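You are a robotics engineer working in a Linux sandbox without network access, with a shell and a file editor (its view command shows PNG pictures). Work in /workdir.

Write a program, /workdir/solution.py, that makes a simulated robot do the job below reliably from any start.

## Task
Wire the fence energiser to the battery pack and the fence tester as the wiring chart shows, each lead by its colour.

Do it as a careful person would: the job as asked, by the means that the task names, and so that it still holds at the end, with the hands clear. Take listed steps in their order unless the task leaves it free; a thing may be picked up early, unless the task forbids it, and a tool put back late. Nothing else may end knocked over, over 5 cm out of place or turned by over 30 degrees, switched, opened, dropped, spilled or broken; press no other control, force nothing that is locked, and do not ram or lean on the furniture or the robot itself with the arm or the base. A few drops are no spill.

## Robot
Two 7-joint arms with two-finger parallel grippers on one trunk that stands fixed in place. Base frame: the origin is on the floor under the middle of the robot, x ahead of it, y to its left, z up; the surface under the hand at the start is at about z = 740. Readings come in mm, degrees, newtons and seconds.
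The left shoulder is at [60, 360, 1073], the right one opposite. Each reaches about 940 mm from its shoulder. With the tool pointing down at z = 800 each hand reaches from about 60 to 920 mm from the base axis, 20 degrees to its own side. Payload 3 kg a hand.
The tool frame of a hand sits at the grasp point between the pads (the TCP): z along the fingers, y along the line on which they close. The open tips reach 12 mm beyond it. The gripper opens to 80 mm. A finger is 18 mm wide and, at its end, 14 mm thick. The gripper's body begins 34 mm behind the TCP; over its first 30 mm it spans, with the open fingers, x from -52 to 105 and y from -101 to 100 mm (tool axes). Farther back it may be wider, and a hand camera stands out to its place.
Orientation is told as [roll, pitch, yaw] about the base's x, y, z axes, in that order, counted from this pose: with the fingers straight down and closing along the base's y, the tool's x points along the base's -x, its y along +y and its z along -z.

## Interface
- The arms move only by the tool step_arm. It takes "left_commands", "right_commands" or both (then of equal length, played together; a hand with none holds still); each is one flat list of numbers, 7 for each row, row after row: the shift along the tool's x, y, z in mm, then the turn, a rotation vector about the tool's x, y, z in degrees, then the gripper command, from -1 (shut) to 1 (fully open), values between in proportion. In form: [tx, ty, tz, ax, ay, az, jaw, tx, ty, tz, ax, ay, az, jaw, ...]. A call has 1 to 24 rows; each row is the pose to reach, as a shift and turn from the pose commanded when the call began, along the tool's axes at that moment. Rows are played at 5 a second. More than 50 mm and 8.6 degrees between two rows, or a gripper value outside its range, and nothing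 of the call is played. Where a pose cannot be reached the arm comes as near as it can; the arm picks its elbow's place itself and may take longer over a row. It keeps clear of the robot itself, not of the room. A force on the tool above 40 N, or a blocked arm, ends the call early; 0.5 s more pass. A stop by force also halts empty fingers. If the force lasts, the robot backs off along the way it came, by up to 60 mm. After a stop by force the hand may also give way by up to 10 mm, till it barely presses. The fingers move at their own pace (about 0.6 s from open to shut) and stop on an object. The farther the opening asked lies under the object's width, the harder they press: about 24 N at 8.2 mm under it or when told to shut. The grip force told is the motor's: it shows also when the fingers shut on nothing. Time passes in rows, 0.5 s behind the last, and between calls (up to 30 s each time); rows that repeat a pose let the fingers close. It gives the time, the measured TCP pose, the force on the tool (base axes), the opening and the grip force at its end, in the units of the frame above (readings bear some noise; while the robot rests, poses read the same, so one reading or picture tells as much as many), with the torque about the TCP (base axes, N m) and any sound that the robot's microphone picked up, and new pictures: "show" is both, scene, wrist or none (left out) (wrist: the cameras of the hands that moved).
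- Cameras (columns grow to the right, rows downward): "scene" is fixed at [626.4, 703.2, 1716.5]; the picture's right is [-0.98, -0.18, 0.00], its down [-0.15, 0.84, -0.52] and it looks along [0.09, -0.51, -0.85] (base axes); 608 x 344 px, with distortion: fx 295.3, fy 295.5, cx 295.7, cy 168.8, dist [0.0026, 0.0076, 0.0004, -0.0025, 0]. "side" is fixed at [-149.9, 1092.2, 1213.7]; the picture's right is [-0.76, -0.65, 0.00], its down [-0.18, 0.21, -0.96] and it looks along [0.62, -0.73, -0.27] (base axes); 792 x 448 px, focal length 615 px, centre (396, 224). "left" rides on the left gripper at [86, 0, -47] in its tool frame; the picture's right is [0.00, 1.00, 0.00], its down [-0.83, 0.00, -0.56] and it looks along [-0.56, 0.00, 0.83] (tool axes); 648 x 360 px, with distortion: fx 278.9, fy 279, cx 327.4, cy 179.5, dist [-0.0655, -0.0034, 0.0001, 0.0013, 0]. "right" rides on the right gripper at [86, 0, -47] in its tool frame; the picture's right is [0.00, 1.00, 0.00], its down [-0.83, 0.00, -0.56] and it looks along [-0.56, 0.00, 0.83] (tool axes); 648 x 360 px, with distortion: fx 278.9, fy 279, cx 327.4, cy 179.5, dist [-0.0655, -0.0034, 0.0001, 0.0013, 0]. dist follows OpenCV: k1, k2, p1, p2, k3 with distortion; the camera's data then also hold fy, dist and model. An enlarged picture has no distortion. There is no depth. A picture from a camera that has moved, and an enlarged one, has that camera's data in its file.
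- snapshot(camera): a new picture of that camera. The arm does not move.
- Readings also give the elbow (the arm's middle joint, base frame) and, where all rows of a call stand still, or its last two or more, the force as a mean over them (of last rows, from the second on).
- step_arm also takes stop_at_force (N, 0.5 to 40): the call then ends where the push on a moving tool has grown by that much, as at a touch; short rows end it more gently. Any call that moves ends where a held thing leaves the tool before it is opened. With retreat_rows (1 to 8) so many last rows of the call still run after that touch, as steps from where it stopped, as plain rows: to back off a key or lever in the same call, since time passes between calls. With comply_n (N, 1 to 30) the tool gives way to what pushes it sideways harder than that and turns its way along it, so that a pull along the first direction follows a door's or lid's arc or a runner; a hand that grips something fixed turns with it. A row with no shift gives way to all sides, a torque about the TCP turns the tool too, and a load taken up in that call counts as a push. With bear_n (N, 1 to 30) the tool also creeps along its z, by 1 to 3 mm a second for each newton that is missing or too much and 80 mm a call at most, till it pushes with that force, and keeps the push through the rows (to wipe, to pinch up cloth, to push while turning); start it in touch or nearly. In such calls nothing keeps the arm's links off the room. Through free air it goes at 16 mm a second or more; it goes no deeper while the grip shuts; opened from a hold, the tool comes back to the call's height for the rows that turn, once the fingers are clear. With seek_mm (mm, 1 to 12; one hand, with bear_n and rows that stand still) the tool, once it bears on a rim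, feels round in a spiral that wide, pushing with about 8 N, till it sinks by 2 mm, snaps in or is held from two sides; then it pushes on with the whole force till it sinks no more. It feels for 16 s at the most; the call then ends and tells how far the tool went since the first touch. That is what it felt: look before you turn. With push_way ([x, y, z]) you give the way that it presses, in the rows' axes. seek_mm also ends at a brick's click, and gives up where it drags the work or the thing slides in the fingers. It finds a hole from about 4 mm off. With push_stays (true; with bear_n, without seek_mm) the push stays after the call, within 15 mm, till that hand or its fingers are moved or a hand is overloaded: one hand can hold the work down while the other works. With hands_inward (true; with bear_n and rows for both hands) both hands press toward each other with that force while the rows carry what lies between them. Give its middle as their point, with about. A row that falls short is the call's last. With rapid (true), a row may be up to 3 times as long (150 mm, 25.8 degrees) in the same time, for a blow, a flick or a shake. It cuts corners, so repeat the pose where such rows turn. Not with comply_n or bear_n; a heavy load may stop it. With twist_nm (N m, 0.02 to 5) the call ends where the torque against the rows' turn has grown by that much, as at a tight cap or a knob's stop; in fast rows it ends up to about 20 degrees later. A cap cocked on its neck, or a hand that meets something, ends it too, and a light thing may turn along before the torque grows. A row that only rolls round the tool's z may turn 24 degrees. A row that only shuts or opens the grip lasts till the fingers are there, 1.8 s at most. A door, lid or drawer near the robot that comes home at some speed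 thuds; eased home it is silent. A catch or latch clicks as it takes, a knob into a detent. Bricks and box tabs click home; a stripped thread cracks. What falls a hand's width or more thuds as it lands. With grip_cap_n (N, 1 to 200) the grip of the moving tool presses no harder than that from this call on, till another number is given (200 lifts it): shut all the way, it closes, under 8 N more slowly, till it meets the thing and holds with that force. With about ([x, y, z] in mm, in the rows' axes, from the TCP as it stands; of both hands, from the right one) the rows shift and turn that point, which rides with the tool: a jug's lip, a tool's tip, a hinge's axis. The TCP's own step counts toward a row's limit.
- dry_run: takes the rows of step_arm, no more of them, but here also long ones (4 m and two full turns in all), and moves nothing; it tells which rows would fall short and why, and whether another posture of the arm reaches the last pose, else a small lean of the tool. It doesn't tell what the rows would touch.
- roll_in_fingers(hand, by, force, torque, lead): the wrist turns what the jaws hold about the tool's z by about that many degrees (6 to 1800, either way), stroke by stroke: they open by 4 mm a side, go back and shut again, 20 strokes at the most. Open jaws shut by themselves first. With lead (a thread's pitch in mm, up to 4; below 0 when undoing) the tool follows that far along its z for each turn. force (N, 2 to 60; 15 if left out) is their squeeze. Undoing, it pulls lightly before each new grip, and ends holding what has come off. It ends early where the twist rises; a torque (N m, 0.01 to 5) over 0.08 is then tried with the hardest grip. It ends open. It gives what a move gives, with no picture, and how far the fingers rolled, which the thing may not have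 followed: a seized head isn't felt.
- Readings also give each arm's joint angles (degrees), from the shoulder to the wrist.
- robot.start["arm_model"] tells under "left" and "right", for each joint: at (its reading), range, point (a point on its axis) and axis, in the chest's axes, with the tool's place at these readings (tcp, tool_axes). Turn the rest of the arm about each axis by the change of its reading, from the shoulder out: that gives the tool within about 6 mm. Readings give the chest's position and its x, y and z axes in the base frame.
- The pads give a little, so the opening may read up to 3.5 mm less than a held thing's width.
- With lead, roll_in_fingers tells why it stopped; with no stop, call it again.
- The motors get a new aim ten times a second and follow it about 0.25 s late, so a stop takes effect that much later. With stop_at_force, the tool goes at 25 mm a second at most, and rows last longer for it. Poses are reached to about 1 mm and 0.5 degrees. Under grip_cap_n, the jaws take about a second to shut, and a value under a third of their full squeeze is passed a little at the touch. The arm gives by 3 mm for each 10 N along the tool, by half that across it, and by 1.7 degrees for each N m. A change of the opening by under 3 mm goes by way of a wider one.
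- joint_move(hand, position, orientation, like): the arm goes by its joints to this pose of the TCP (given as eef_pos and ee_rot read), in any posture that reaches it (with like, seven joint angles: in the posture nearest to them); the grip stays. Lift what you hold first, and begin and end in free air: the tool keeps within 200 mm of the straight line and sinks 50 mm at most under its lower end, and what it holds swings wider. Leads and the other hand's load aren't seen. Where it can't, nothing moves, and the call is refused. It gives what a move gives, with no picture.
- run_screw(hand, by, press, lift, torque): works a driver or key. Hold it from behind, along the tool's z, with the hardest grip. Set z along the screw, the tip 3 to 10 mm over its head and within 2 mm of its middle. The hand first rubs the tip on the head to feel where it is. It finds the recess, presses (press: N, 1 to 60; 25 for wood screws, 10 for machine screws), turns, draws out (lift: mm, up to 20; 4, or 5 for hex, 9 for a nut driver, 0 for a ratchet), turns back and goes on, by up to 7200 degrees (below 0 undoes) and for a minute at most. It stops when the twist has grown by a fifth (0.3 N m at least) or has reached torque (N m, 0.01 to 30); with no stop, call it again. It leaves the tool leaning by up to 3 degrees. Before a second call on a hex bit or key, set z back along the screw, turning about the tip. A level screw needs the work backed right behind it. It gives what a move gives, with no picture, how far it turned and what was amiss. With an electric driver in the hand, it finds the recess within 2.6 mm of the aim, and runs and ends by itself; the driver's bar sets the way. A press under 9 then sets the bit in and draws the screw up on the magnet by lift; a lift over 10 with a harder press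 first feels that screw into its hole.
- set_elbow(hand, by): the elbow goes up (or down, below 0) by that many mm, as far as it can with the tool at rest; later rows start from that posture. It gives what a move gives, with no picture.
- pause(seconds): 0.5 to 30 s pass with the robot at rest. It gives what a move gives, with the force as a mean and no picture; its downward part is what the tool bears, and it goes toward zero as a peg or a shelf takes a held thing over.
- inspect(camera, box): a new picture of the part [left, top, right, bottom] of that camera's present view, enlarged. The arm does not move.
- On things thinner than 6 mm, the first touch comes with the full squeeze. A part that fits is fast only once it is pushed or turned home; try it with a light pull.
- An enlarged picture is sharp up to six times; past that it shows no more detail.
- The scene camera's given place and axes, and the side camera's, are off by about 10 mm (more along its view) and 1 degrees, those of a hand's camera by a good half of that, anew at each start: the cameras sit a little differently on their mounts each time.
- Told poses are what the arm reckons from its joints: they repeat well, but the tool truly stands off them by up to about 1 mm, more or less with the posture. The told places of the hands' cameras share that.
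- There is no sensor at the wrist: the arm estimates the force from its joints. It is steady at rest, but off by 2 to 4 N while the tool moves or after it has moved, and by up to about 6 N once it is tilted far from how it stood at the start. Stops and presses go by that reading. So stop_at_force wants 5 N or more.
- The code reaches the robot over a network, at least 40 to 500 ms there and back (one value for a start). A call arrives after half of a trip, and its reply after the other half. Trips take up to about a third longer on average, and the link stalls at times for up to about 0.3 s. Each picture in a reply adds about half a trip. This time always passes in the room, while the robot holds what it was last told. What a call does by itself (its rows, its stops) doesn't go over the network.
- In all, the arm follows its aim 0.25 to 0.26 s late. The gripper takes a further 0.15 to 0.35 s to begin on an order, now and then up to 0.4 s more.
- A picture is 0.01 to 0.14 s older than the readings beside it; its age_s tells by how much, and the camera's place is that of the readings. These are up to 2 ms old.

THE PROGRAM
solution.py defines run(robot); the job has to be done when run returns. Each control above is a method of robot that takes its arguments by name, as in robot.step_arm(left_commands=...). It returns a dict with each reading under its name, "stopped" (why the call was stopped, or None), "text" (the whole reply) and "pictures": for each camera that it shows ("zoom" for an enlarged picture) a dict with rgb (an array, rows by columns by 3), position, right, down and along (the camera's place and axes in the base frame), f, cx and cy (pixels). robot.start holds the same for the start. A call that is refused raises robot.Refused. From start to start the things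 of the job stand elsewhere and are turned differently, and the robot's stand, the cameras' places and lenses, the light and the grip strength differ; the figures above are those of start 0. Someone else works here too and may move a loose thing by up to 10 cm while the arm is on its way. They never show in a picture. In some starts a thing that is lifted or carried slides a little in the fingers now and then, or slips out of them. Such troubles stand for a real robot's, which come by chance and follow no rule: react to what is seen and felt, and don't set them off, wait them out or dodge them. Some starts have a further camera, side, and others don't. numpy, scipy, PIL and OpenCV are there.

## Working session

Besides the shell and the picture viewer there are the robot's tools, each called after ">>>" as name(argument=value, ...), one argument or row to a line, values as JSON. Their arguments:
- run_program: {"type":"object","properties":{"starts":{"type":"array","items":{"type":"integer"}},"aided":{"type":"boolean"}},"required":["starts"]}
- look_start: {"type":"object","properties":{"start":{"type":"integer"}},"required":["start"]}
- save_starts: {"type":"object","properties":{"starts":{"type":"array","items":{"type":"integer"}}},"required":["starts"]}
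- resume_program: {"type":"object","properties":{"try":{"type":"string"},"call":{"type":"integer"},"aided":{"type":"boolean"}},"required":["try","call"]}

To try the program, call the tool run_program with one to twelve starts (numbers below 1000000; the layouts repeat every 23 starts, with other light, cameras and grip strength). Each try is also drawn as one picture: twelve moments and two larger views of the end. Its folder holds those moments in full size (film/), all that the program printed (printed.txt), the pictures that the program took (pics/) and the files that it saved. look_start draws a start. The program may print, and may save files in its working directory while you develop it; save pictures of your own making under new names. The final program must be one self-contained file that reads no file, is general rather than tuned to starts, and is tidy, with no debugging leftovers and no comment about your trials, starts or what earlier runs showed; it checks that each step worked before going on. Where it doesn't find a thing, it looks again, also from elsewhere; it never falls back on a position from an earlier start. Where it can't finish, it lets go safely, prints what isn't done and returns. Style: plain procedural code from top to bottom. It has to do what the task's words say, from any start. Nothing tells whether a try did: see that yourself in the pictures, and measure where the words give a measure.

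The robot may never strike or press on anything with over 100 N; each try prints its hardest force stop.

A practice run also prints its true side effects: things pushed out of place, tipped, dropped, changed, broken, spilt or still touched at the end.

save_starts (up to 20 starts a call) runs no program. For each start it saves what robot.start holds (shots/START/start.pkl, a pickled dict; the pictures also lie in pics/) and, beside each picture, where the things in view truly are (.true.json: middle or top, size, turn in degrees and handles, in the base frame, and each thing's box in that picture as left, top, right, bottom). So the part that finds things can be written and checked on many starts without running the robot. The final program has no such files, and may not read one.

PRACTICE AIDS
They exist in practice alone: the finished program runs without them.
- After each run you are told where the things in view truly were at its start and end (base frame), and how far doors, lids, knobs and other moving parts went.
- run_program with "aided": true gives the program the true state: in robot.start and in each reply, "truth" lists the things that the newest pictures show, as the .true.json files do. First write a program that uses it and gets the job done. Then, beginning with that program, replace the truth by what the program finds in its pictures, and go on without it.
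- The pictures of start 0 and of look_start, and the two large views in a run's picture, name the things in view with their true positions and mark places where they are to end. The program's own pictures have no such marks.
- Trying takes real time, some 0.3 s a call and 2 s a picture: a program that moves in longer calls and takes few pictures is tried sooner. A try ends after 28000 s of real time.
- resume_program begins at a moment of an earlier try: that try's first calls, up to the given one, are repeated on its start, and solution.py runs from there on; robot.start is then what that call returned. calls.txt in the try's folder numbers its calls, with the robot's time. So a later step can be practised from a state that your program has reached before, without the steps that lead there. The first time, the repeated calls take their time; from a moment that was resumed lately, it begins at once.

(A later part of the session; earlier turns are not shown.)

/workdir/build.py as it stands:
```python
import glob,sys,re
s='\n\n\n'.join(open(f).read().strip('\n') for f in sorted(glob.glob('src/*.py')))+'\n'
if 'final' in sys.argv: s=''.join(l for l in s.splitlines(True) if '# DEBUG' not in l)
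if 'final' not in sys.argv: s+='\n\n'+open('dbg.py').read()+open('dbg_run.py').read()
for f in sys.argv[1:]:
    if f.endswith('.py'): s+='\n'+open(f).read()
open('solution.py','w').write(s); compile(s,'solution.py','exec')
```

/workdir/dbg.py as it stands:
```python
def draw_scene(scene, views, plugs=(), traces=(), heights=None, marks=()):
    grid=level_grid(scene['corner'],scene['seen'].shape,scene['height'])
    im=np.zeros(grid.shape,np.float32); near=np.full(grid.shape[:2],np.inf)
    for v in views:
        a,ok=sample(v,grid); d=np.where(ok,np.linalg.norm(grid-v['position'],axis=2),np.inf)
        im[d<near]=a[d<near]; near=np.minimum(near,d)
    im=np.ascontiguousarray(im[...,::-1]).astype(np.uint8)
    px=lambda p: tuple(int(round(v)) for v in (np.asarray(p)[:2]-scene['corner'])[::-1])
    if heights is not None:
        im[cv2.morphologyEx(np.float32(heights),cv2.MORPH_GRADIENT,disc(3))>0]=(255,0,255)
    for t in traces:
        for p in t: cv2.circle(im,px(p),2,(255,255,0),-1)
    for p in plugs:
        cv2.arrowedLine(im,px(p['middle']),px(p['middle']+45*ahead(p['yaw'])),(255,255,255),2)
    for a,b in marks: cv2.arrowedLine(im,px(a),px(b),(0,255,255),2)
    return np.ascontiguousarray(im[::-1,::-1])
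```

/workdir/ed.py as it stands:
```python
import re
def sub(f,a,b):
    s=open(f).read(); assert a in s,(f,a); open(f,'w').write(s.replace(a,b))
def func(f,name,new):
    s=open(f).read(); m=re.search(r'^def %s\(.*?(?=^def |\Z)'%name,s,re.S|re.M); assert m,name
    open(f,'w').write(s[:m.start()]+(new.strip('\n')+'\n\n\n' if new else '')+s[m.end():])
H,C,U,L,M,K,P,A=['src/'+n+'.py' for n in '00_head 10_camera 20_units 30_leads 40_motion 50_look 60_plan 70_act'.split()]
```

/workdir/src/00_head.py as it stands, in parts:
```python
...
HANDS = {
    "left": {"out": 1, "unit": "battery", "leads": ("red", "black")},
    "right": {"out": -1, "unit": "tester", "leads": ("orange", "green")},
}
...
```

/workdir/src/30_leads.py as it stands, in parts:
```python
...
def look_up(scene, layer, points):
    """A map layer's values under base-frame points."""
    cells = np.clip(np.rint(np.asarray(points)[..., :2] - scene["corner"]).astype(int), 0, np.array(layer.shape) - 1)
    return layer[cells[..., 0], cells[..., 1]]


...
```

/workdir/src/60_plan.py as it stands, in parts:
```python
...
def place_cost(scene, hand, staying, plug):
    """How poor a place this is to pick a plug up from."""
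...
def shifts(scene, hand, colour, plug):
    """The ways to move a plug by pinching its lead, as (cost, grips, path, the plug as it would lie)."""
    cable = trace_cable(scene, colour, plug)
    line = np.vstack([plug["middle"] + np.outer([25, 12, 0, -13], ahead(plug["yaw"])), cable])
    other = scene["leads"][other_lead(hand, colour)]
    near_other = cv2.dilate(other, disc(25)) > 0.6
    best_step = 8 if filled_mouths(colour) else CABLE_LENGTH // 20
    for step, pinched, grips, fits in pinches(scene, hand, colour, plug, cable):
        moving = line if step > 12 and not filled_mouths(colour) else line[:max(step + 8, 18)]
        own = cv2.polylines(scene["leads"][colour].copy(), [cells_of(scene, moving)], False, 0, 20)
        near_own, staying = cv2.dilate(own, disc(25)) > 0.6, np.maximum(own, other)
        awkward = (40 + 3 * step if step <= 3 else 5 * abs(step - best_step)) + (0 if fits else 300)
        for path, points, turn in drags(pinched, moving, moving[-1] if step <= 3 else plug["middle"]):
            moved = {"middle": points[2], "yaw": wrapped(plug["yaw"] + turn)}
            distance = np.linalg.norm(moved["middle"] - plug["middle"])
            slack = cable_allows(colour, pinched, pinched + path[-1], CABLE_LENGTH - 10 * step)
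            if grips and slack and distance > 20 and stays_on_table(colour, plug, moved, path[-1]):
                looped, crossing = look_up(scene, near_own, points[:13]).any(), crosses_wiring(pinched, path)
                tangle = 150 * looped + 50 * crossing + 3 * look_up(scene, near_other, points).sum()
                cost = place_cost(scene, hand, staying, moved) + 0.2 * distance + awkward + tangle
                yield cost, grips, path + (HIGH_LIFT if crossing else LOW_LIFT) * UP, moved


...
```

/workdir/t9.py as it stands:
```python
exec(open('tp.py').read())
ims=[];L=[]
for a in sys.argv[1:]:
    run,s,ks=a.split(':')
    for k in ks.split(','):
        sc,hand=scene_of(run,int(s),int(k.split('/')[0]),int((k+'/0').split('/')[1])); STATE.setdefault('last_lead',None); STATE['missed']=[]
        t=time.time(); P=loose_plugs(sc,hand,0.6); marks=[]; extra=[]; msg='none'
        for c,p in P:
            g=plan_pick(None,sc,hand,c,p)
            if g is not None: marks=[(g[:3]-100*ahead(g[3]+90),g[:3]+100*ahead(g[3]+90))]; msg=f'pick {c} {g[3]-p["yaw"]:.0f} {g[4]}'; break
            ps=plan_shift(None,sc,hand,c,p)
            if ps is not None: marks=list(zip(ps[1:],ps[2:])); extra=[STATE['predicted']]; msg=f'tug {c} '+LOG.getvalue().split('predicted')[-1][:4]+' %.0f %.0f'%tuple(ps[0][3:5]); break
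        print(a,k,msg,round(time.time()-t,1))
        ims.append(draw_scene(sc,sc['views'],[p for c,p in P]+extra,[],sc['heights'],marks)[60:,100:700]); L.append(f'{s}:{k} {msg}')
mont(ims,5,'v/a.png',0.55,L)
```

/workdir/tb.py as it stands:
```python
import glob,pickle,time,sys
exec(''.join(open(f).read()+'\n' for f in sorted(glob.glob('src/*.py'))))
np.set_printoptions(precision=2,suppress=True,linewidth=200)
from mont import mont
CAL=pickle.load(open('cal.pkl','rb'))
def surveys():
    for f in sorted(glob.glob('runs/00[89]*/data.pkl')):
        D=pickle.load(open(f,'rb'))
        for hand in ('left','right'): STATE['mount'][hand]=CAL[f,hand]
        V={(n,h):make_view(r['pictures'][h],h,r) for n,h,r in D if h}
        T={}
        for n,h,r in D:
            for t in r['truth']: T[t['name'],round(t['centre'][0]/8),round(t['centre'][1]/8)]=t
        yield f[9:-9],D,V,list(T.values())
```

```bash
cd /workdir && ls src; cat src/30_leads.py; sed -n 1,78p src/50_look.py; cat src/40_motion.py
```

```text
00_head.py
10_camera.py
20_units.py
30_leads.py
40_motion.py
50_look.py
60_plan.py
70_act.py
# ---------------------------------------------------------------- leads and obstacles

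def level_map(views, corner, shape, height):
    """The views merged into one map of 1 mm cells: where each lead lies, and where the table is bare."""
    grid = level_grid(corner, shape, height)
    merged = np.zeros(shape + (3,), np.float32)
    nearest = np.full(shape, np.inf)
    bare = np.zeros(shape, bool)
    for view in views:
        origin = camera_frame(view)[0]
        hidden = np.zeros(shape, np.uint8)
        for name in STATE["units"]:
            foot = unit_corners(name)
            stretch = (origin[2] - height) / max(origin[2] - TABLE_Z - UNITS[name]["height"], 10)
            outline = np.concatenate([foot, origin + stretch * (foot - origin)])[:, :2] - corner[:2]
            cv2.fillConvexPoly(hidden, cv2.convexHull(np.int32(outline[:, ::-1])), 1)
        image, seen = sample(view, grid, tints(view))
        seen &= hidden == 0
        distance = np.where(seen, np.linalg.norm(grid - origin, axis=2), np.inf)
        merged[distance < nearest] = image[distance < nearest]
        nearest = np.minimum(nearest, distance)
        bare |= seen & looks_bare(image)
    seen = np.isfinite(nearest)
    merged[..., 2] -= cv2.medianBlur(np.clip(128 + 50 * merged[..., 2], 0, 255).astype(np.uint8), 51) / 50 - 128 / 50
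    merged *= TINT_WEIGHTS
    leads = {}
    for colour, tint in LEAD_TINTS.items():
        tint = np.float32(tint) * TINT_WEIGHTS
        share = merged @ tint / (tint @ tint)
        astray = np.linalg.norm(merged - share[..., None] * tint, axis=2) / np.linalg.norm(tint)
        leads[colour] = np.clip((share - 0.5 * astray - 0.2) / 0.4, 0, 1) * seen
    return {"corner": np.array(corner[:2], float), "height": height, "leads": leads,
            "seen": seen, "bare": bare, "dark": seen & (merged[..., 2] < -0.15)}


def look_up(scene, layer, points):
    """A map layer's values under base-frame points."""
    cells = np.clip(np.rint(np.asarray(points)[..., :2] - scene["corner"]).astype(int), 0, np.array(layer.shape) - 1)
    return layer[cells[..., 0], cells[..., 1]]


def strip(scene, layer, point, yaw, along, across):
    """A map layer's values on a 1 mm raster laid at a point, rows along the heading and columns to its left."""
    offsets = np.moveaxis(np.mgrid[along[0]:along[1] + 1, across[0]:across[1] + 1], 0, -1)
    cells = (point + offsets @ [ahead(yaw), ahead(yaw + 90)])[..., :2] - scene["corner"]
    return cv2.remap(np.asarray(layer, np.float32), np.float32(cells[..., ::-1]), None, cv2.INTER_LINEAR)


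def plug_template():
    """Weights for a plug seen from above, rows running toward its pin, the barrel's middle in the centre."""
    along, across = np.mgrid[-40:41, -12:13]
    half_width = np.where(along >= -15, 6.5, np.interp(along, [-27, -15], [2.3, 4.7]))
    body = (along <= 15) & (np.abs(across) <= half_width)
    around = ~body & (along > -27) & (along < 28) & (np.abs(across) <= half_width + 4)
    return np.float32(body / body.sum() - around / around.sum()) / 2


def match_plug(evidence, template, cell, yaw):
    """The best score of a plug with this heading near a cell, and its middle."""
    axes = np.column_stack([ahead(yaw)[:2], ahead(yaw + 90)[:2]])
    cells = cell + np.moveaxis(np.mgrid[-56:57, -17:18], 0, -1) @ axes.T
    patch = cv2.remap(evidence, np.float32(cells[..., ::-1]), None, cv2.INTER_LINEAR)
    score = cv2.matchTemplate(patch, template, cv2.TM_CCORR)
    i, j = np.add(np.unravel_index(score[1:-1, 1:-1].argmax(), score[1:-1, 1:-1].shape), 1)
    shift = [i - 16, j - 5] + np.clip([peak_offset(score[i - 1:i + 2, j]), peak_offset(score[i, j - 1:j + 2])], -1, 1)
    return score[i, j], cell + axes @ shift, yaw


def find_plugs(scene, colour, least_score):
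    """The plugs of a lead that lie at the map's height, the best match first."""
    own = scene["leads"][colour]
    others = np.max([mask for name, mask in scene["leads"].items() if name != colour], 0)
    evidence = np.float32((own - (1 - own) * (1 - others)) * scene["seen"])
    template = plug_template()
    thick = cv2.filter2D(np.float32(own), -1, disc(13) / disc(13).sum())
    thick *= scene.get("on_table", True) & ~scene["bare"]
    plugs = []
    for _ in range(10):
        cell = np.array(np.unravel_index(thick.argmax(), thick.shape))
        if thick.max() < 0.6:
            break
        cv2.circle(thick, cell[::-1].tolist(), 24, 0, -1)
        score, cell, yaw = best_fit(match_plug(evidence, template, cell, yaw) for yaw in range(-180, 180, 8))
        score, cell, yaw = best_fit(match_plug(evidence, template, cell, yaw + turn) for turn in range(-7, 8))
        middle = np.append(scene["corner"] + cell, scene["height"])
        if score > least_score and all(np.linalg.norm(middle - plug["middle"]) > 12 for plug in plugs):
            plugs.append({"middle": middle, "yaw": float(yaw), "score": score})
    return sorted(plugs, key=lambda plug: -plug["score"])


def trace_cable(scene, colour, plug):
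    """Points 10 mm apart along a plug's cable, also under other leads, as far as it can be followed."""
    covered = 0.15 * np.max(list(scene["leads"].values()), 0)
    mask = cv2.GaussianBlur(np.float32(np.maximum(scene["leads"][colour], covered)), (0, 0), 1.5)
    point, yaw = plug["middle"] - 27 * ahead(plug["yaw"]), plug["yaw"] + 180
    points = [point]
    for _ in range(CABLE_LENGTH // 10):
        turns = np.arange(-45, 46, 3)
        rays = point + np.arange(3, 17)[:, None, None] * np.array([ahead(yaw + turn) for turn in turns])
        support = look_up(scene, mask, rays).mean(0) * np.cos(np.radians(turns)) ** 0.5
        if support.max() < 0.08:
            break
        yaw += turns[support.argmax()]
        section = point + 10 * ahead(yaw) + np.arange(-3, 4)[:, None] * ahead(yaw + 90)
        point = np.average(section, 0, look_up(scene, mask, section) ** 2 + 0.02)
        points.append(point)
    return np.array(points)


def table_edge(view, corner):
    """How far ahead the table's front edge is: where the bare wood begins."""
    image, seen = sample(view, level_grid(corner, (200, MAP_SHAPE[1]), TABLE_Z), tints(view))
    warmth = np.clip(image[..., 0] + image[..., 1], -0.2, 0.1)
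    return corner[0] + 3 + np.argmax(((warmth[6:] - warmth[:-6]) * (seen[6:] & seen[:-6])).sum(1))


def side_edge(scene, out):
    """How far out to the side the table top ends: at the dark gap to the next one, or else beyond the map."""
    rows = np.arange(10, 350) + int(STATE["edge"] - scene["corner"][0])
    dark = cv2.dilate(np.uint8(scene["dark"]), disc(5)).take(rows, 0, mode="clip").mean(0)
    return out * (scene["corner"][1] + dark.argmax()) if dark.max() > 0.85 else math.inf


def cells_of(scene, points):
    """A map's (column, row) pairs under base-frame points, to draw with."""
    return np.int32(points[:, 1::-1] - scene["corner"][::-1])


def mark_obstacles(scene, margin):
    """Adds to a map the heights to keep above and the places where a loose plug can lie.

    The obstacles are the units, the plugs in them, and whatever is neither table nor lead.
    """
    edge = int(STATE["edge"] - scene["corner"][0])
    strange = cv2.morphologyEx(np.uint8(scene["seen"] & ~scene["bare"]), cv2.MORPH_OPEN, disc(35))
    strange[:edge + 10] = 0
    solids, plugs = 90 * cv2.dilate(strange, disc(21)), np.zeros_like(strange)
    for name in STATE["units"]:
        cv2.fillConvexPoly(solids, cells_of(scene, unit_corners(name, BATTEN_DEPTHS)), BATTEN_HEIGHT)
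        cv2.fillConvexPoly(solids, cells_of(scene, unit_corners(name)), UNITS[name]["height"])
    cv2.fillConvexPoly(solids, cells_of(scene, unit_corners("battery", HANDLE_DEPTHS)), HANDLE_HEIGHT)
    for mouth, yaw in map(socket_pose, STATE["plugged"]):
        outline = mouth + np.array([(0, -10), (0, 10), (-43, 10), (-43, -10)]) @ [ahead(yaw), ahead(yaw + 90)]
        cv2.fillConvexPoly(plugs, cells_of(scene, outline), SOCKET_Z + 7.5 - TABLE_Z)
    scene["on_table"] = cv2.erode(cv2.dilate(solids, disc(41)), disc(55)) == 0
    scene["on_table"][:max(edge - 10, 0)] = False
    solids = cv2.dilate(solids, disc(2 * margin + 1))
    scene["heights"] = TABLE_Z + np.maximum(plugs, (solids + margin) * (solids > 0)) - 1


# ---------------------------------------------------------------- looking round

def front_line():
    """How far ahead the nearest corner of any unit is."""
    return min(unit_corners(name)[:, 0].min() for name in STATE["units"])


def look_pose(hand, kind, shift=(0, 0)):
    """A place to look from, reckoned from where the row of units was found."""
    x, y, z, yaw, tilt = {
        "turned": (-65, 380, 200, 90, 10),
        "far": (40, 320, 215, 20, 32),
        "near": (-150, 290, 250, 20, 35),
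        "sockets": (-135, 120, 110, 0, 55),
        "rest": (-130, 380, 280, 25, 25),
    }[kind]
    out = HANDS[hand]["out"]
    pose = pose_at(STATE["bench"] + [x + shift[0], out * (y + shift[1]), z], out * yaw, tilt)
    if kind == "sockets":
        pose[0] = min(pose[0], front_line() - 115 + shift[0])
    return pose


def find_bench(views):
    """Where the energiser's face is, searched round the largest green patch; None if no view shows it."""
    grid = level_grid((400, -500), (140, 220), TABLE_Z + UNITS["energiser"]["height"], 5.0)
    green, shown = np.zeros(grid.shape[:2]), np.zeros(grid.shape[:2])
    for view in views:
        image, seen = sample(view, grid, tints(view))
        green += seen & (image[..., 0] < -0.3) & (image[..., 1] > -0.3)
        shown += seen
    lid = cv2.blur((green / np.maximum(shown, 1)) ** 2, (43, 21))
    near = np.append(grid[np.unravel_index(lid.argmax(), lid.shape)][:2], TABLE_Z)
    unit = max((find_unit(view, "energiser", near) for view in views), key=lambda unit: unit["score"])
    return unit["middle"] if unit["score"] > UNIT_SCORE else None


def map_corner(hand):
    return look_pose(hand, "near")[:2] - [170, MAP_SHAPE[1] / 2]


def look_from(robot, hand, kind, shift=(0, 0)):
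    travel(robot, hand, look_pose(hand, kind, shift))
    return picture(robot, hand)


def refind_unit(view, name):
    """Updates a unit's place; tells whether the view showed it. A poorer match will do where it last stood."""
    last = STATE["units"][name]
    for turn in (0, -36, 36):
        unit = find_unit(view, name, last["middle"], last["yaw"] + turn)
        unmoved = np.linalg.norm(unit["middle"] - last["middle"]) < 6 and abs(unit["yaw"] - last["yaw"]) < 3
        if unit["score"] > (0.7 if unmoved else 1.0) * UNIT_SCORE:
            STATE["units"][name] = unit
            return True
    return False


def look_at_sockets(robot, hand):
    """A view of this hand's sockets, in which both of their units were found again; None if they were not."""
    for shift in LOOK_SHIFTS:
        view = look_from(robot, hand, "sockets", shift)
        if all([refind_unit(view, name) for name in ("energiser", HANDS[hand]["unit"])]):
            return view
    return None


def look_at_leads(robot, hand, idle):
    """A map of this hand's side of the table and its obstacles, from a new place after each fruitless look."""
    shift = LOOK_SHIFTS[idle]
    views = [look_from(robot, hand, "near", shift)]
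    swing(robot, hand, look_pose(hand, "near", shift))
    views.append(look_from(robot, hand, "far", shift))
    scene = level_map(views, map_corner(hand), MAP_SHAPE, PLUG_Z - 1)
    scene.update(idle=idle, side=side_edge(scene, HANDS[hand]["out"]))
    mark_obstacles(scene, MARGINS[idle])
    return scene

# ---------------------------------------------------------------- motion
# A pose is [x, y, z, yaw, tilt, roll]. At yaw 0 the hand's camera is on the far side; tilt leans the wrist back.

def pose_at(position, yaw, tilt):
    return np.array([*position, yaw, tilt, 0.0])


def shifted(pose, shift):
    return np.concatenate([pose[:3] + shift, pose[3:]])


def at_height(pose, height):
    return shifted(pose, (height - pose[2]) * UP)


def tool_axes(pose):
    return Rotation.from_euler("ZYX", pose[3:] * [1, -1, 1], degrees=True).as_matrix() @ FLIP


def measured_pose(hand):
    position, axes = told_pose(STATE["reading"], hand)
    return np.concatenate([position, Rotation.from_matrix(axes @ FLIP).as_euler("ZYX", degrees=True) * [1, -1, 1]])


def way_points(start, poses, stride):
    """The path from a pose through others, cut into steps no longer than the stride."""
    points = []
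    for before, after in zip([start, *poses], poses):
        steps = max(np.linalg.norm(after[:3] - before[:3]), 6 * np.linalg.norm(after[3:] - before[3:]), 1) / stride
        points.extend(np.linspace(before, after, math.ceil(steps) + 1)[1:])
    return points


def rows_for(hand, points):
    start = STATE["aim"][hand]
    back = tool_axes(start).T
    rows = [[*back @ (point[:3] - start[:3]), *Rotation.from_matrix(back @ tool_axes(point)).as_rotvec(degrees=True),
             STATE["jaw"][hand] / 40 - 1] for point in points]
    return {hand + "_commands": np.ravel(rows).tolist()}


def move(robot, hand, poses, stride=FAST, jaw=None, **options):
    """Takes a hand through the poses; tells whether it arrived without being stopped."""
    if jaw is not None:
        STATE["jaw"][hand] = jaw
    points = way_points(STATE["aim"][hand], [*poses, poses[-1]], stride)
    for first in range(0, len(points), 24):
        part = points[first:first + 24]
        STATE["reading"] = robot.step_arm(**rows_for(hand, part), **options)
        if STATE["reading"]["stopped"] or np.abs(measured_pose(hand) - part[-1]).max() > 5:
            STATE["aim"][hand] = measured_pose(hand)
            return False
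        STATE["aim"][hand] = part[-1]
    return True


def set_jaw(robot, hand, jaw):
    """Opens or shuts the fingers where the hand stands."""
    move(robot, hand, [STATE["aim"][hand]] * 2, jaw=jaw)


def swing(robot, hand, pose):
    """Goes to a pose by the joints, into the posture with the elbow out; the hand stays if that is refused."""
    angles = Rotation.from_matrix(tool_axes(pose) @ TOOL_DOWN).as_euler("xyz", degrees=True).tolist()
    try:
        STATE["reading"] = robot.joint_move(hand=hand, position=pose[:3].tolist(), orientation=angles, like=ELBOW_OUT)
    except robot.Refused:
        return
    STATE["aim"][hand] = measured_pose(hand) if STATE["reading"]["stopped"] else pose


def in_reach(robot, hand, poses):
    return "every row is in reach" in robot.dry_run(**rows_for(hand, poses))["text"]


def route(hand, pose):
    """The way of an empty hand to a pose: over the tops of the units unless it stays well in front of them."""
    start = STATE["aim"][hand]
    if max(start[0], pose[0]) < front_line() - 60 and max(abs(start[3]), abs(pose[3])) < 20:
        height = TABLE_Z + 100
    else:
        height = TRAVEL_Z
    return [at_height(start, max(start[2], height)), at_height(pose, max(pose[2], height)), pose]


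def travel(robot, hand, pose, jaw=JAW_WIDE):
    """Takes an empty hand to a pose; an arm that gets stuck on the way is first put into a better posture."""
    if move(robot, hand, route(hand, pose), jaw=jaw):
        return True
    move(robot, hand, [at_height(STATE["aim"][hand], TRAVEL_Z + 80)])
    swing(robot, hand, look_pose(hand, "rest"))
    return move(robot, hand, route(hand, pose))


def picture(robot, hand):
    return make_view(robot.snapshot(camera=hand)["pictures"][hand], hand, STATE["reading"])


def hand_points():
    """Points all through the hand and its fingers, in the tool's axes."""
    blocks = HAND_BLOCKS + [((-9, 9), (-27, 27), (-10, 12)), ((-12, 12), (-38, 38), (-34, -10))]
    spans = [[np.linspace(low, high, math.ceil((high - low) / 18) + 1) for low, high in block] for block in blocks]
    return np.array([point for span in spans for point in itertools.product(*span)])


def hand_clear(scene, poses):
    """Whether the hand stays off all obstacles on its way through the poses."""
    for pose in [poses[0], *way_points(poses[0], poses[1:], 40)]:
        points = pose[:3] + STATE["hand_points"] @ tool_axes(pose).T
        if (points[:, 2] < look_up(scene, scene["heights"], points)).any():
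            return False
    return True
```

```bash
cd /workdir && cat tp.py; cat > e13.py <<'EOF'
from ed import *
sub(L,"dark.max() > 0.85","dark.max() > 0.72")
sub(P,"""                tangle = 150 * looped + 50 * crossing + 3 * look_up(scene, near_other, points).sum()
                cost = place_cost(scene, hand, staying, moved) + 0.2 * distance + awkward + tangle
""","""                tangle = 150 * looped + 50 * crossing + 3 * look_up(scene, near_other, points).sum()
                over_gap = 2 * max(0, np.max(HANDS[hand]["out"] * points[:, 1]) + 35 - scene["side"])
                cost = place_cost(scene, hand, staying, moved) + 0.2 * distance + awkward + tangle + over_gap
""")
EOF
python e13.py; python build.py; python t9.py 020:339:4,5,6,7 020:322:6,7,8 017:276:6,7 017:280:8 020:326:8 014:211:8
```

```text
import sys,io,copy
exec(open('tb.py').read()); exec(open('dbg.py').read())
LOG=io.StringIO()
in_reach=lambda *a: True
_c={}
def load(run,s):
    if (run,s) not in _c: _c.clear(); _c[run,s]=pickle.load(open(f'runs/{run}_start{s}/views.pkl','rb'))
    return _c[run,s]
def scene_of(run,s,k,idle=0):
    D=[d for d in load(run,s) if 'look_at_leads' in d['by']]
    if 2*k>len(D): return None,None
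    a,b=D[2*k-2:2*k]; STATE.update(copy.deepcopy(b['state'])); STATE['hand_points']=hand_points()
    hand=a['view']['hand']; it=iter([a['view'],b['view']])
    global look_from,swing
    look_from=lambda *x: next(it); swing=lambda *x: True
    sc=look_at_leads(None,hand,idle); sc['views']=[a['view'],b['view']]
    return sc,hand
020:339:4,5,6,7 4 pick black -12 35.0 0.3
020:339:4,5,6,7 5 tug green  108 -104 0 2.2
020:339:4,5,6,7 6 tug green  186 -28 0 1.7
020:339:4,5,6,7 7 tug green  90  -117 0 0.9
020:322:6,7,8 6 tug orange  95  27 0 2.4
020:322:6,7,8 7 tug orange  147 -135 0 1.8
020:322:6,7,8 8 tug orange  124 -135 0 1.6
017:276:6,7 6 tug orange  94  28 0 2.4
017:276:6,7 7 tug orange  147 -136 0 2.6
017:280:8 8 tug green  123 -90 0 2.7
020:326:8 8 tug green  122 -91 0 2.1
014:211:8 8 tug green  123 -90 0 2.1
```

View /workdir/v/a.png

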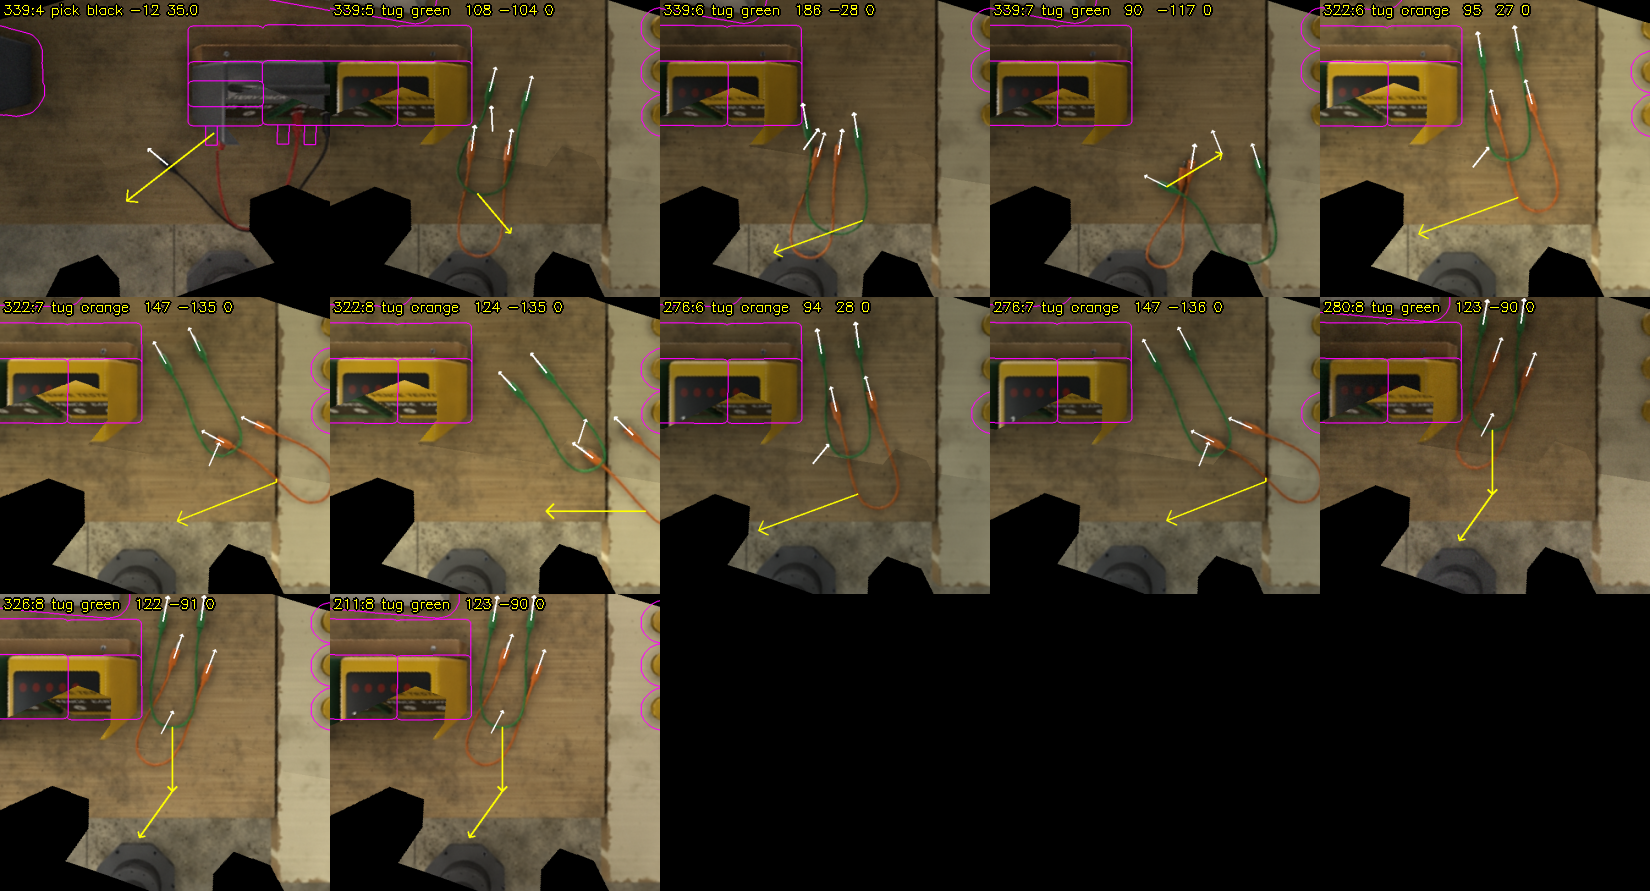

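>>> run_program(
  starts=[345,368,362,385,408,349,372,359,352,357],
)

```text
start 345: the program ran to its end; ended at 752 s after 303 calls; force stops 0; side effects: none; picture: runs/021_start345/film.png
truly, at the start (base frame, mm): red lead middle [761.0, 380.0, 743.0]; red plug middle [866.0, 436.0, 746.0], turned -70.0 degrees; red plug middle [889.0, 372.0, 746.0], turned -70.0 degrees; black lead middle [601.0, 591.0, 743.0]; black plug middle [716.0, 546.0, 746.0], turned -127.0 degrees; black plug middle [675.0, 491.0, 746.0], turned -127.0 degrees; green lead middle [752.0, -232.0, 744.0]; green plug middle [865.0, -185.0, 746.0], turned -81.0 degrees; green plug middle [876.0, -252.0, 746.0], turned -81.0 degrees; orange lead middle [657.0, -276.0, 743.0]; orange plug middle [762.0, -210.0, 746.0], turned -74.0 degrees; orange plug middle [781.0, -275.0, 746.0], turned -74.0 degrees; battery pack middle [795.0, 280.0, 811.0], turned -90.0 degrees; fence tester middle [795.0, -80.0, 795.0], turned -90.0 degrees; fence energiser middle [795.0, 100.0, 800.0], turned -90.0 degrees
truly, at the end (base frame, mm): red lead middle [618.0, 246.0, 759.0]; red plug middle [732.0, 306.0, 780.0], turned -90.0 degrees; red plug middle [733.0, 175.0, 780.0], turned -90.0 degrees; black lead middle [617.0, 186.0, 760.0]; black plug middle [732.0, 253.0, 780.0], turned -90.0 degrees; black plug middle [733.0, 126.0, 780.0], turned -90.0 degrees; green lead middle [622.0, -11.0, 759.0]; green plug middle [733.0, 74.0, 780.0], turned -90.0 degrees; green plug middle [733.0, -106.0, 780.0], turned -90.0 degrees; orange lead middle [616.0, -12.0, 760.0]; orange plug middle [733.0, 25.0, 780.0], turned -90.0 degrees; orange plug middle [733.0, -54.0, 780.0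], turned -90.0 degrees; label middle [788.0, 695.0, 815.0], turned -90.0 degrees; battery pack middle [795.0, 280.0, 811.0], turned -90.0 degrees; fence tester middle [796.0, -80.0, 795.0], turned -90.0 degrees; follower middle [755.0, -500.0, 760.0], turned -90.0 degrees

start 368: the program ran to its end; ended at 731 s after 274 calls; force stops 0; side effects: none; picture: runs/021_start368/film.png
truly, at the start (base frame, mm): red lead middle [761.0, 380.0, 743.0]; red plug middle [866.0, 436.0, 746.0], turned -70.0 degrees; red plug middle [889.0, 372.0, 746.0], turned -70.0 degrees; black lead middle [601.0, 591.0, 743.0]; black plug middle [716.0, 546.0, 746.0], turned -127.0 degrees; black plug middle [675.0, 491.0, 746.0], turned -127.0 degrees; green lead middle [752.0, -232.0, 744.0]; green plug middle [865.0, -185.0, 746.0], turned -81.0 degrees; green plug middle [876.0, -252.0, 746.0], turned -81.0 degrees; orange lead middle [657.0, -276.0, 743.0]; orange plug middle [762.0, -210.0, 746.0], turned -74.0 degrees; orange plug middle [781.0, -275.0, 746.0], turned -74.0 degrees; fence tester middle [795.0, -80.0, 795.0], turned -90.0 degrees; fence energiser middle [795.0, 100.0, 800.0], turned -90.0 degrees; battery pack middle [795.0, 280.0, 811.0], turned -90.0 degrees
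truly, at the end (base frame, mm): red lead middle [618.0, 247.0, 759.0]; red plug middle [732.0, 305.0, 780.0], turned -89.0 degrees; red plug middle [733.0, 175.0, 780.0], turned -90.0 degrees; black lead middle [618.0, 187.0, 760.0]; black plug middle [733.0, 253.0, 780.0], turned -90.0 degrees; black plug middle [733.0, 126.0, 780.0], turned -90.0 degrees; green lead middle [622.0, -11.0, 758.0]; green plug middle [733.0, 73.0, 780.0], turned -90.0 degrees; green plug middle [733.0, -106.0, 780.0], turned -90.0 degrees; orange lead middle [617.0, -11.0, 759.0]; orange plug middle [733.0, 25.0, 780.0], turned -90.0 degrees; orange plug middle [733.0, -54.0, 780.0], turned -90.0 degrees; label middle [788.0, 695.0, 815.0], turned -90.0 degrees; battery pack middle [796.0, 279.0, 811.0], turned -90.0 degrees; fence tester middle [796.0, -80.0, 795.0], turned -90.0 degrees; follower middle [755.0, -500.0, 760.0], turned -90.0 degrees

start 362: the program ran to its end; ended at 597 s after 245 calls; force stops 0; side effects: none; picture: runs/021_start362/film.png
truly, at the start (base frame, mm): red lead middle [579.0, 337.0, 742.0]; red plug middle [702.0, 350.0, 746.0], turned -100.0 degrees; red plug middle [691.0, 284.0, 746.0], turned -100.0 degrees; black lead middle [607.0, 564.0, 743.0]; black plug middle [730.0, 578.0, 746.0], turned -99.0 degrees; black plug middle [719.0, 511.0, 746.0], turned -99.0 degrees; green lead middle [681.0, -181.0, 745.0]; green plug middle [801.0, -182.0, 746.0], turned -104.0 degrees; green plug middle [785.0, -248.0, 746.0], turned -104.0 degrees; orange lead middle [573.0, -167.0, 742.0]; orange plug middle [695.0, -148.0, 746.0], turned -97.0 degrees; orange plug middle [687.0, -215.0, 746.0], turned -97.0 degrees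; fence tester middle [795.0, -80.0, 795.0], turned -90.0 degrees; fence energiser middle [795.0, 100.0, 800.0], turned -90.0 degrees; battery pack middle [795.0, 280.0, 811.0], turned -90.0 degrees
truly, at the end (base frame, mm): red lead middle [618.0, 238.0, 759.0]; red plug middle [732.0, 305.0, 780.0], turned -90.0 degrees; red plug middle [733.0, 175.0, 780.0], turned -90.0 degrees; black lead middle [618.0, 186.0, 760.0]; black plug middle [732.0, 253.0, 780.0], turned -90.0 degrees; black plug middle [733.0, 126.0, 780.0], turned -90.0 degrees; green lead middle [623.0, -20.0, 764.0]; green plug middle [733.0, -106.0, 780.0], turned 90.0 degrees; green plug middle [733.0, 74.0, 780.0], turned -90.0 degrees; orange lead middle [616.0, -19.0, 764.0]; orange plug middle [733.0, 25.0, 780.0], turned -90.0 degrees; orange plug middle [733.0, -54.0, 779.0], turned -89.0 degrees; label middle [788.0, 695.0, 815.0], turned -90.0 degrees; battery pack middle [795.0, 280.0, 811.0], turned -90.0 degrees; fence tester middle [796.0, -80.0, 795.0], turned -90.0 degrees; follower middle [755.0, -500.0, 760.0], turned -90.0 degrees

start 385: the program ran to its end; ended at 648 s after 281 calls; force stops 0; side effects: none; picture: runs/021_start385/film.png
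truly, at the start (base frame, mm): red lead middle [579.0, 337.0, 742.0]; red plug middle [702.0, 350.0, 746.0], turned -100.0 degrees; red plug middle [691.0, 284.0, 746.0], turned -100.0 degrees; black lead middle [607.0, 564.0, 743.0]; black plug middle [729.0, 578.0, 746.0], turned -99.0 degrees; black plug middle [719.0, 511.0, 746.0], turned -99.0 degrees; green lead middle [681.0, -180.0, 745.0]; green plug middle [801.0, -182.0, 746.0], turned -104.0 degrees; green plug middle [785.0, -248.0, 746.0], turned -104.0 degrees; orange lead middle [573.0, -167.0, 742.0]; orange plug middle [695.0, -148.0, 746.0], turned -97.0 degrees; orange plug middle [687.0, -214.0, 746.0], turned -97.0 degrees; fence tester middle [795.0, -80.0, 795.0], turned -90.0 degrees; fence energiser middle [795.0, 100.0, 800.0], turned -90.0 degrees; battery pack middle [795.0, 280.0, 811.0], turned -90.0 degrees
truly, at the end (base frame, mm): red lead middle [618.0, 239.0, 759.0]; red plug middle [732.0, 306.0, 780.0], turned -90.0 degrees; red plug middle [733.0, 175.0, 780.0], turned -90.0 degrees; black lead middle [617.0, 190.0, 760.0]; black plug middle [732.0, 254.0, 780.0], turned -90.0 degrees; black plug middle [733.0, 126.0, 780.0], turned -90.0 degrees; green lead middle [623.0, -9.0, 759.0]; green plug middle [733.0, 74.0, 780.0], turned -90.0 degrees; green plug middle [733.0, -105.0, 780.0], turned -90.0 degrees; orange lead middle [616.0, -9.0, 761.0]; orange plug middle [733.0, 25.0, 780.0], turned -90.0 degrees; orange plug middle [733.0, -53.0, 780.0], turned -91.0 degrees; label middle [788.0, 695.0, 815.0], turned -90.0 degrees; battery pack middle [795.0, 280.0, 811.0], turned -90.0 degrees; fence tester middle [796.0, -80.0, 795.0], turned -90.0 degrees; follower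 middle [755.0, -500.0, 760.0], turned -90.0 degrees

start 408: the program ran to its end; ended at 588 s after 248 calls; force stops 0; side effects: none; picture: runs/021_start408/film.png
truly, at the start (base frame, mm): red lead middle [579.0, 337.0, 742.0]; red plug middle [702.0, 350.0, 746.0], turned -100.0 degrees; red plug middle [691.0, 284.0, 746.0], turned -100.0 degrees; black lead middle [607.0, 564.0, 743.0]; black plug middle [730.0, 578.0, 746.0], turned -99.0 degrees; black plug middle [719.0, 511.0, 746.0], turned -99.0 degrees; green lead middle [681.0, -181.0, 745.0]; green plug middle [801.0, -182.0, 746.0], turned -104.0 degrees; green plug middle [785.0, -248.0, 746.0], turned -104.0 degrees; orange lead middle [573.0, -167.0, 742.0]; orange plug middle [695.0, -148.0, 746.0], turned -97.0 degrees; orange plug middle [687.0, -215.0, 746.0], turned -97.0 degrees; fence tester middle [795.0, -80.0, 795.0], turned -90.0 degrees; battery pack middle [795.0, 280.0, 811.0], turned -90.0 degrees
truly, at the end (base frame, mm): red lead middle [618.0, 239.0, 760.0]; red plug middle [732.0, 305.0, 780.0], turned -90.0 degrees; red plug middle [733.0, 175.0, 780.0], turned -90.0 degrees; black lead middle [617.0, 189.0, 760.0]; black plug middle [732.0, 254.0, 780.0], turned -90.0 degrees; black plug middle [733.0, 126.0, 780.0], turned -90.0 degrees; green lead middle [628.0, -31.0, 767.0]; green plug middle [733.0, -106.0, 780.0], turned 90.0 degrees; green plug middle [733.0, 74.0, 780.0], turned -90.0 degrees; orange lead middle [615.0, -13.0, 766.0]; orange plug middle [733.0, 25.0, 780.0], turned -90.0 degrees; orange plug middle [733.0, -54.0, 779.0], turned -90.0 degrees; label middle [788.0, 695.0, 815.0], turned -90.0 degrees; battery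 pack middle [795.0, 280.0, 811.0], turned -90.0 degrees; fence tester middle [796.0, -80.0, 795.0], turned -90.0 degrees; follower middle [755.0, -500.0, 760.0], turned -90.0 degrees

start 349: the program ran to its end; ended at 792 s after 328 calls; force stops 0; side effects: none; picture: runs/021_start349/film.png
truly, at the start (base frame, mm): red lead middle [810.0, 469.0, 743.0]; red plug middle [925.0, 428.0, 746.0], turned -126.0 degrees; red plug middle [887.0, 371.0, 746.0], turned -127.0 degrees; black lead middle [745.0, 483.0, 745.0]; black plug middle [869.0, 491.0, 747.0], turned -100.0 degrees; black plug middle [854.0, 425.0, 747.0], turned -102.0 degrees; green lead middle [800.0, -209.0, 745.0]; green plug middle [917.0, -188.0, 746.0], turned -101.0 degrees; green plug middle [918.0, -257.0, 746.0], turned -98.0 degrees; orange lead middle [728.0, -193.0, 743.0]; orange plug middle [851.0, -209.0, 746.0], turned -109.0 degrees; orange plug middle [824.0, -268.0, 746.0], turned -110.0 degrees; fence tester middle [795.0, -80.0, 795.0], turned -90.0 degrees; battery pack middle [777.0, 285.0, 811.0], turned -84.0 degrees; fence energiser middle [795.0, 100.0, 800.0], turned -90.0 degrees
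truly, at the end (base frame, mm): red lead middle [608.0, 224.0, 759.0]; red plug middle [712.0, 303.0, 780.0], turned -83.0 degrees; red plug middle [733.0, 175.0, 780.0], turned -90.0 degrees; black lead middle [611.0, 179.0, 758.0]; black plug middle [717.0, 251.0, 780.0], turned -84.0 degrees; black plug middle [733.0, 126.0, 780.0], turned -90.0 degrees; green lead middle [622.0, -15.0, 760.0]; green plug middle [733.0, 74.0, 780.0], turned -90.0 degrees; green plug middle [733.0, -106.0, 780.0], turned -90.0 degrees; orange lead middle [617.0, -7.0, 761.0]; orange plug middle [733.0, 25.0, 780.0], turned -90.0 degrees; orange plug middle [733.0, -54.0, 780.0], turned -91.0 degrees; battery pack middle [777.0, 284.0, 811.0], turned -84.0 degrees; label middle [788.0, 695.0, 815.0], turned -90.0 degrees; fence tester middle [796.0, -80.0, 795.0], turned -90.0 degrees; follower middle [755.0, -500.0, 760.0], turned -90.0 degrees

start 372: the program ran to its end; ended at 785 s after 326 calls; force stops 0; side effects: none; picture: runs/021_start372/film.png
truly, at the start (base frame, mm): red lead middle [810.0, 469.0, 743.0]; red plug middle [925.0, 428.0, 746.0], turned -126.0 degrees; red plug middle [887.0, 371.0, 746.0], turned -127.0 degrees; black lead middle [745.0, 483.0, 745.0]; black plug middle [869.0, 491.0, 747.0], turned -100.0 degrees; black plug middle [854.0, 425.0, 747.0], turned -102.0 degrees; green lead middle [800.0, -209.0, 745.0]; green plug middle [917.0, -188.0, 746.0], turned -101.0 degrees; green plug middle [918.0, -257.0, 746.0], turned -98.0 degrees; orange lead middle [728.0, -193.0, 743.0]; orange plug middle [851.0, -209.0, 746.0], turned -109.0 degrees; orange plug middle [824.0, -268.0, 746.0], turned -110.0 degrees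; fence tester middle [795.0, -80.0, 795.0], turned -90.0 degrees
truly, at the end (base frame, mm): red lead middle [609.0, 223.0, 759.0]; red plug middle [712.0, 302.0, 780.0], turned -83.0 degrees; red plug middle [733.0, 175.0, 780.0], turned -90.0 degrees; black lead middle [611.0, 178.0, 758.0]; black plug middle [718.0, 250.0, 780.0], turned -83.0 degrees; black plug middle [733.0, 126.0, 780.0], turned -90.0 degrees; green lead middle [622.0, -15.0, 759.0]; green plug middle [733.0, 74.0, 780.0], turned -90.0 degrees; green plug middle [733.0, -106.0, 780.0], turned -90.0 degrees; orange lead middle [617.0, -8.0, 760.0]; orange plug middle [733.0, 25.0, 780.0], turned -90.0 degrees; orange plug middle [733.0, -54.0, 780.0], turned -90.0 degrees; battery pack middle [778.0, 284.0, 811.0], turned -83.0 degrees; label middle [788.0, 695.0, 815.0], turned -90.0 degrees; fence tester middle [796.0, -80.0, 795.0], turned -90.0 degrees; follower middle [755.0, -500.0, 760.0], turned -90.0 degrees

start 359: the program ran to its end; ended at 948 s after 387 calls; force stops 0; side effects: none; picture: runs/021_start359/film.png
truly, at the start (base frame, mm): red lead middle [755.0, 564.0, 743.0]; red plug middle [878.0, 566.0, 746.0], turned -105.0 degrees; red plug middle [861.0, 500.0, 746.0], turned -105.0 degrees; black lead middle [677.0, 627.0, 744.0]; black plug middle [801.0, 637.0, 746.0], turned -101.0 degrees; black plug middle [787.0, 571.0, 746.0], turned -102.0 degrees; green lead middle [570.0, -98.0, 741.0]; green plug middle [690.0, -67.0, 746.0], turned -91.0 degrees; green plug middle [688.0, -134.0, 746.0], turned -91.0 degrees; orange lead middle [751.0, -149.0, 743.0]; orange plug middle [874.0, -110.0, 746.0], turned -114.0 degrees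; orange plug middle [847.0, -172.0, 746.0], turned -114.0 degrees; fence tester middle [795.0, 20.0, 795.0], turned -90.0 degrees
truly, at the end (base frame, mm): red lead middle [617.0, 301.0, 761.0]; red plug middle [698.0, 406.0, 780.0], turned -87.0 degrees; red plug middle [725.0, 276.0, 780.0], turned -90.0 degrees; black lead middle [609.0, 312.0, 767.0]; black plug middle [700.0, 355.0, 780.0], turned -89.0 degrees; black plug middle [725.0, 227.0, 780.0], turned -91.0 degrees; green lead middle [618.0, 83.0, 759.0]; green plug middle [725.0, 175.0, 780.0], turned -90.0 degrees; green plug middle [733.0, -6.0, 780.0], turned -90.0 degrees; orange lead middle [619.0, 58.0, 760.0]; orange plug middle [725.0, 126.0, 780.0], turned -90.0 degrees; orange plug middle [733.0, 46.0, 780.0], turned -89.0 degrees; battery pack middle [762.0, 383.0, 811.0], turned -88.0 degrees; label middle [788.0, 795.0, 815.0], turned -90.0 degrees; fence tester middle [796.0, 20.0, 795.0], turned -90.0 degrees; follower middle [755.0, -400.0, 760.0], turned -90.0 degrees

start 352: the program ran to its end; ended at 782 s after 289 calls; force stops 0; side effects: none; picture: runs/021_start352/film.png
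truly, at the start (base frame, mm): red lead middle [596.0, 438.0, 743.0]; red plug middle [719.0, 452.0, 746.0], turned -99.0 degrees; red plug middle [708.0, 385.0, 746.0], turned -99.0 degrees; black lead middle [700.0, 462.0, 744.0]; black plug middle [821.0, 484.0, 746.0], turned -94.0 degrees; black plug middle [816.0, 416.0, 746.0], turned -94.0 degrees; green lead middle [657.0, -191.0, 743.0]; green plug middle [779.0, -175.0, 746.0], turned -99.0 degrees; green plug middle [769.0, -243.0, 746.0], turned -99.0 degrees; orange lead middle [811.0, -350.0, 743.0]; orange plug middle [916.0, -284.0, 746.0], turned -74.0 degrees; orange plug middle [934.0, -349.0, 746.0], turned -74.0 degrees; fence tester middle [776.0, -86.0, 795.0], turned -94.0 degrees; battery pack middle [790.0, 284.0, 811.0], turned -89.0 degrees; fence energiser middle [795.0, 100.0, 800.0], turned -90.0 degrees; follower middle [755.0, -500.0, 760.0], turned -90.0 degrees
truly, at the end (base frame, mm): red lead middle [616.0, 237.0, 758.0]; red plug middle [727.0, 309.0, 780.0], turned -89.0 degrees; red plug middle [733.0, 175.0, 780.0], turned -90.0 degrees; black lead middle [621.0, 197.0, 773.0]; black plug middle [733.0, 126.0, 780.0], turned -90.0 degrees; black plug middle [728.0, 257.0, 780.0], turned 92.0 degrees; green lead middle [618.0, -9.0, 759.0]; green plug middle [733.0, 74.0, 780.0], turned -90.0 degrees; green plug middle [725.0, -107.0, 780.0], turned -96.0 degrees; orange lead middle [615.0, -16.0, 760.0]; orange plug middle [733.0, 25.0, 780.0], turned -90.0 degrees; orange plug middle [730.0, -55.0, 780.0], turned -94.0 degrees; label middle [788.0, 695.0, 815.0], turned -90.0 degrees; fence tester middle [790.0, -87.0, 795.0], turned -95.0 degrees; battery pack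 middle [790.0, 284.0, 811.0], turned -89.0 degrees; follower middle [755.0, -500.0, 760.0], turned -90.0 degrees

start 357: the program ran to its end; ended at 776 s after 310 calls; force stops 0; side effects: none; picture: runs/021_start357/film.png
truly, at the start (base frame, mm): red lead middle [636.0, 406.0, 743.0]; red plug middle [756.0, 435.0, 746.0], turned -93.0 degrees; red plug middle [754.0, 366.0, 746.0], turned -91.0 degrees; black lead middle [711.0, 414.0, 744.0]; black plug middle [812.0, 472.0, 746.0], turned -79.0 degrees; black plug middle [844.0, 402.0, 746.0], turned -81.0 degrees; green lead middle [596.0, -223.0, 743.0]; green plug middle [680.0, -132.0, 746.0], turned -59.0 degrees; green plug middle [715.0, -190.0, 746.0], turned -59.0 degrees; orange lead middle [773.0, -226.0, 743.0]; orange plug middle [900.0, -207.0, 746.0], turned -108.0 degrees; orange plug middle [879.0, -271.0, 746.0], turned -108.0 degrees; fence tester middle [777.0, -85.0, 795.0], turned -95.0 degrees; battery pack middle [795.0, 280.0, 811.0], turned -90.0 degrees
truly, at the end (base frame, mm): red lead middle [618.0, 239.0, 759.0]; red plug middle [732.0, 305.0, 780.0], turned -90.0 degrees; red plug middle [733.0, 175.0, 780.0], turned -90.0 degrees; black lead middle [617.0, 186.0, 760.0]; black plug middle [732.0, 253.0, 779.0], turned -90.0 degrees; black plug middle [733.0, 126.0, 780.0], turned -90.0 degrees; green lead middle [617.0, -7.0, 758.0]; green plug middle [733.0, 74.0, 780.0], turned -90.0 degrees; green plug middle [723.0, -105.0, 780.0], turned -97.0 degrees; orange lead middle [615.0, -14.0, 760.0]; orange plug middle [733.0, 25.0, 780.0], turned -90.0 degrees; orange plug middle [730.0, -54.0, 780.0], turned -96.0 degrees; fence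 tester middle [789.0, -87.0, 795.0], turned -97.0 degrees; label middle [788.0, 695.0, 815.0], turned -90.0 degrees; battery pack middle [795.0, 280.0, 811.0], turned -90.0 degrees; follower middle [755.0, -500.0, 760.0], turned -90.0 degrees
```

```bash
cd /workdir && cat odd.sh && bash odd.sh 021 170 | head -70
```

```text
for f in runs/$1_start*/log.txt; do echo "== ${f:14:-8} tugs $(grep -c ' TUG ' $f) picks $(grep -c ' PICK ' $f) presses $(grep -c ' press ' $f) maps $(grep -c ' MAP ' $f) stops $(grep -c STOP $f) minunit $(grep ' unit ' $f | awk '$1>1{print $NF}' | sort -n | head -1)"; grep -E "FAIL|SHORT|GAP|CRASH|dry|limit|thud|pop|Refus|DROP" $f | cut -c1-${2:-150}; cat ${f%log.txt}printed.txt; done
== 345 tugs 5 picks 8 presses 8 maps 13 stops 0 minunit 0.59
== 349 tugs 7 picks 8 presses 8 maps 15 stops 0 minunit 0.62
== 352 tugs 4 picks 8 presses 8 maps 13 stops 1 minunit 0.59
== 357 tugs 6 picks 8 presses 8 maps 14 stops 0 minunit 0.6
== 359 tugs 6 picks 9 presses 8 maps 16 stops 24 minunit 0.58
 420.2   HOLEFAIL 20.0
 420.2 PLUGFAIL ('battery', 'PLUS')
 574.9   SHORT left [644.2 229.2 816.   -1.5  51.    0. ] [644.4 229.  817.5  -1.6  43.4   0.2]
 593.3   SHORT left [594.2 319.9 850.    0.   55.    0. ] [642.2 280.5 921.1  -0.7  49.4   0.3]
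== 362 tugs 2 picks 8 presses 8 maps 10 stops 0 minunit 0.57
== 368 tugs 3 picks 8 presses 8 maps 11 stops 2 minunit 0.57
== 372 tugs 7 picks 8 presses 8 maps 15 stops 0 minunit 0.64
== 385 tugs 3 picks 8 presses 8 maps 11 stops 4 minunit 0.57
 494.4   SNAPFAIL 2.3
 500.5   GAP ('tester', 'EARTH') 5.4
== 408 tugs 2 picks 8 presses 8 maps 10 stops 1 minunit 0.58
```

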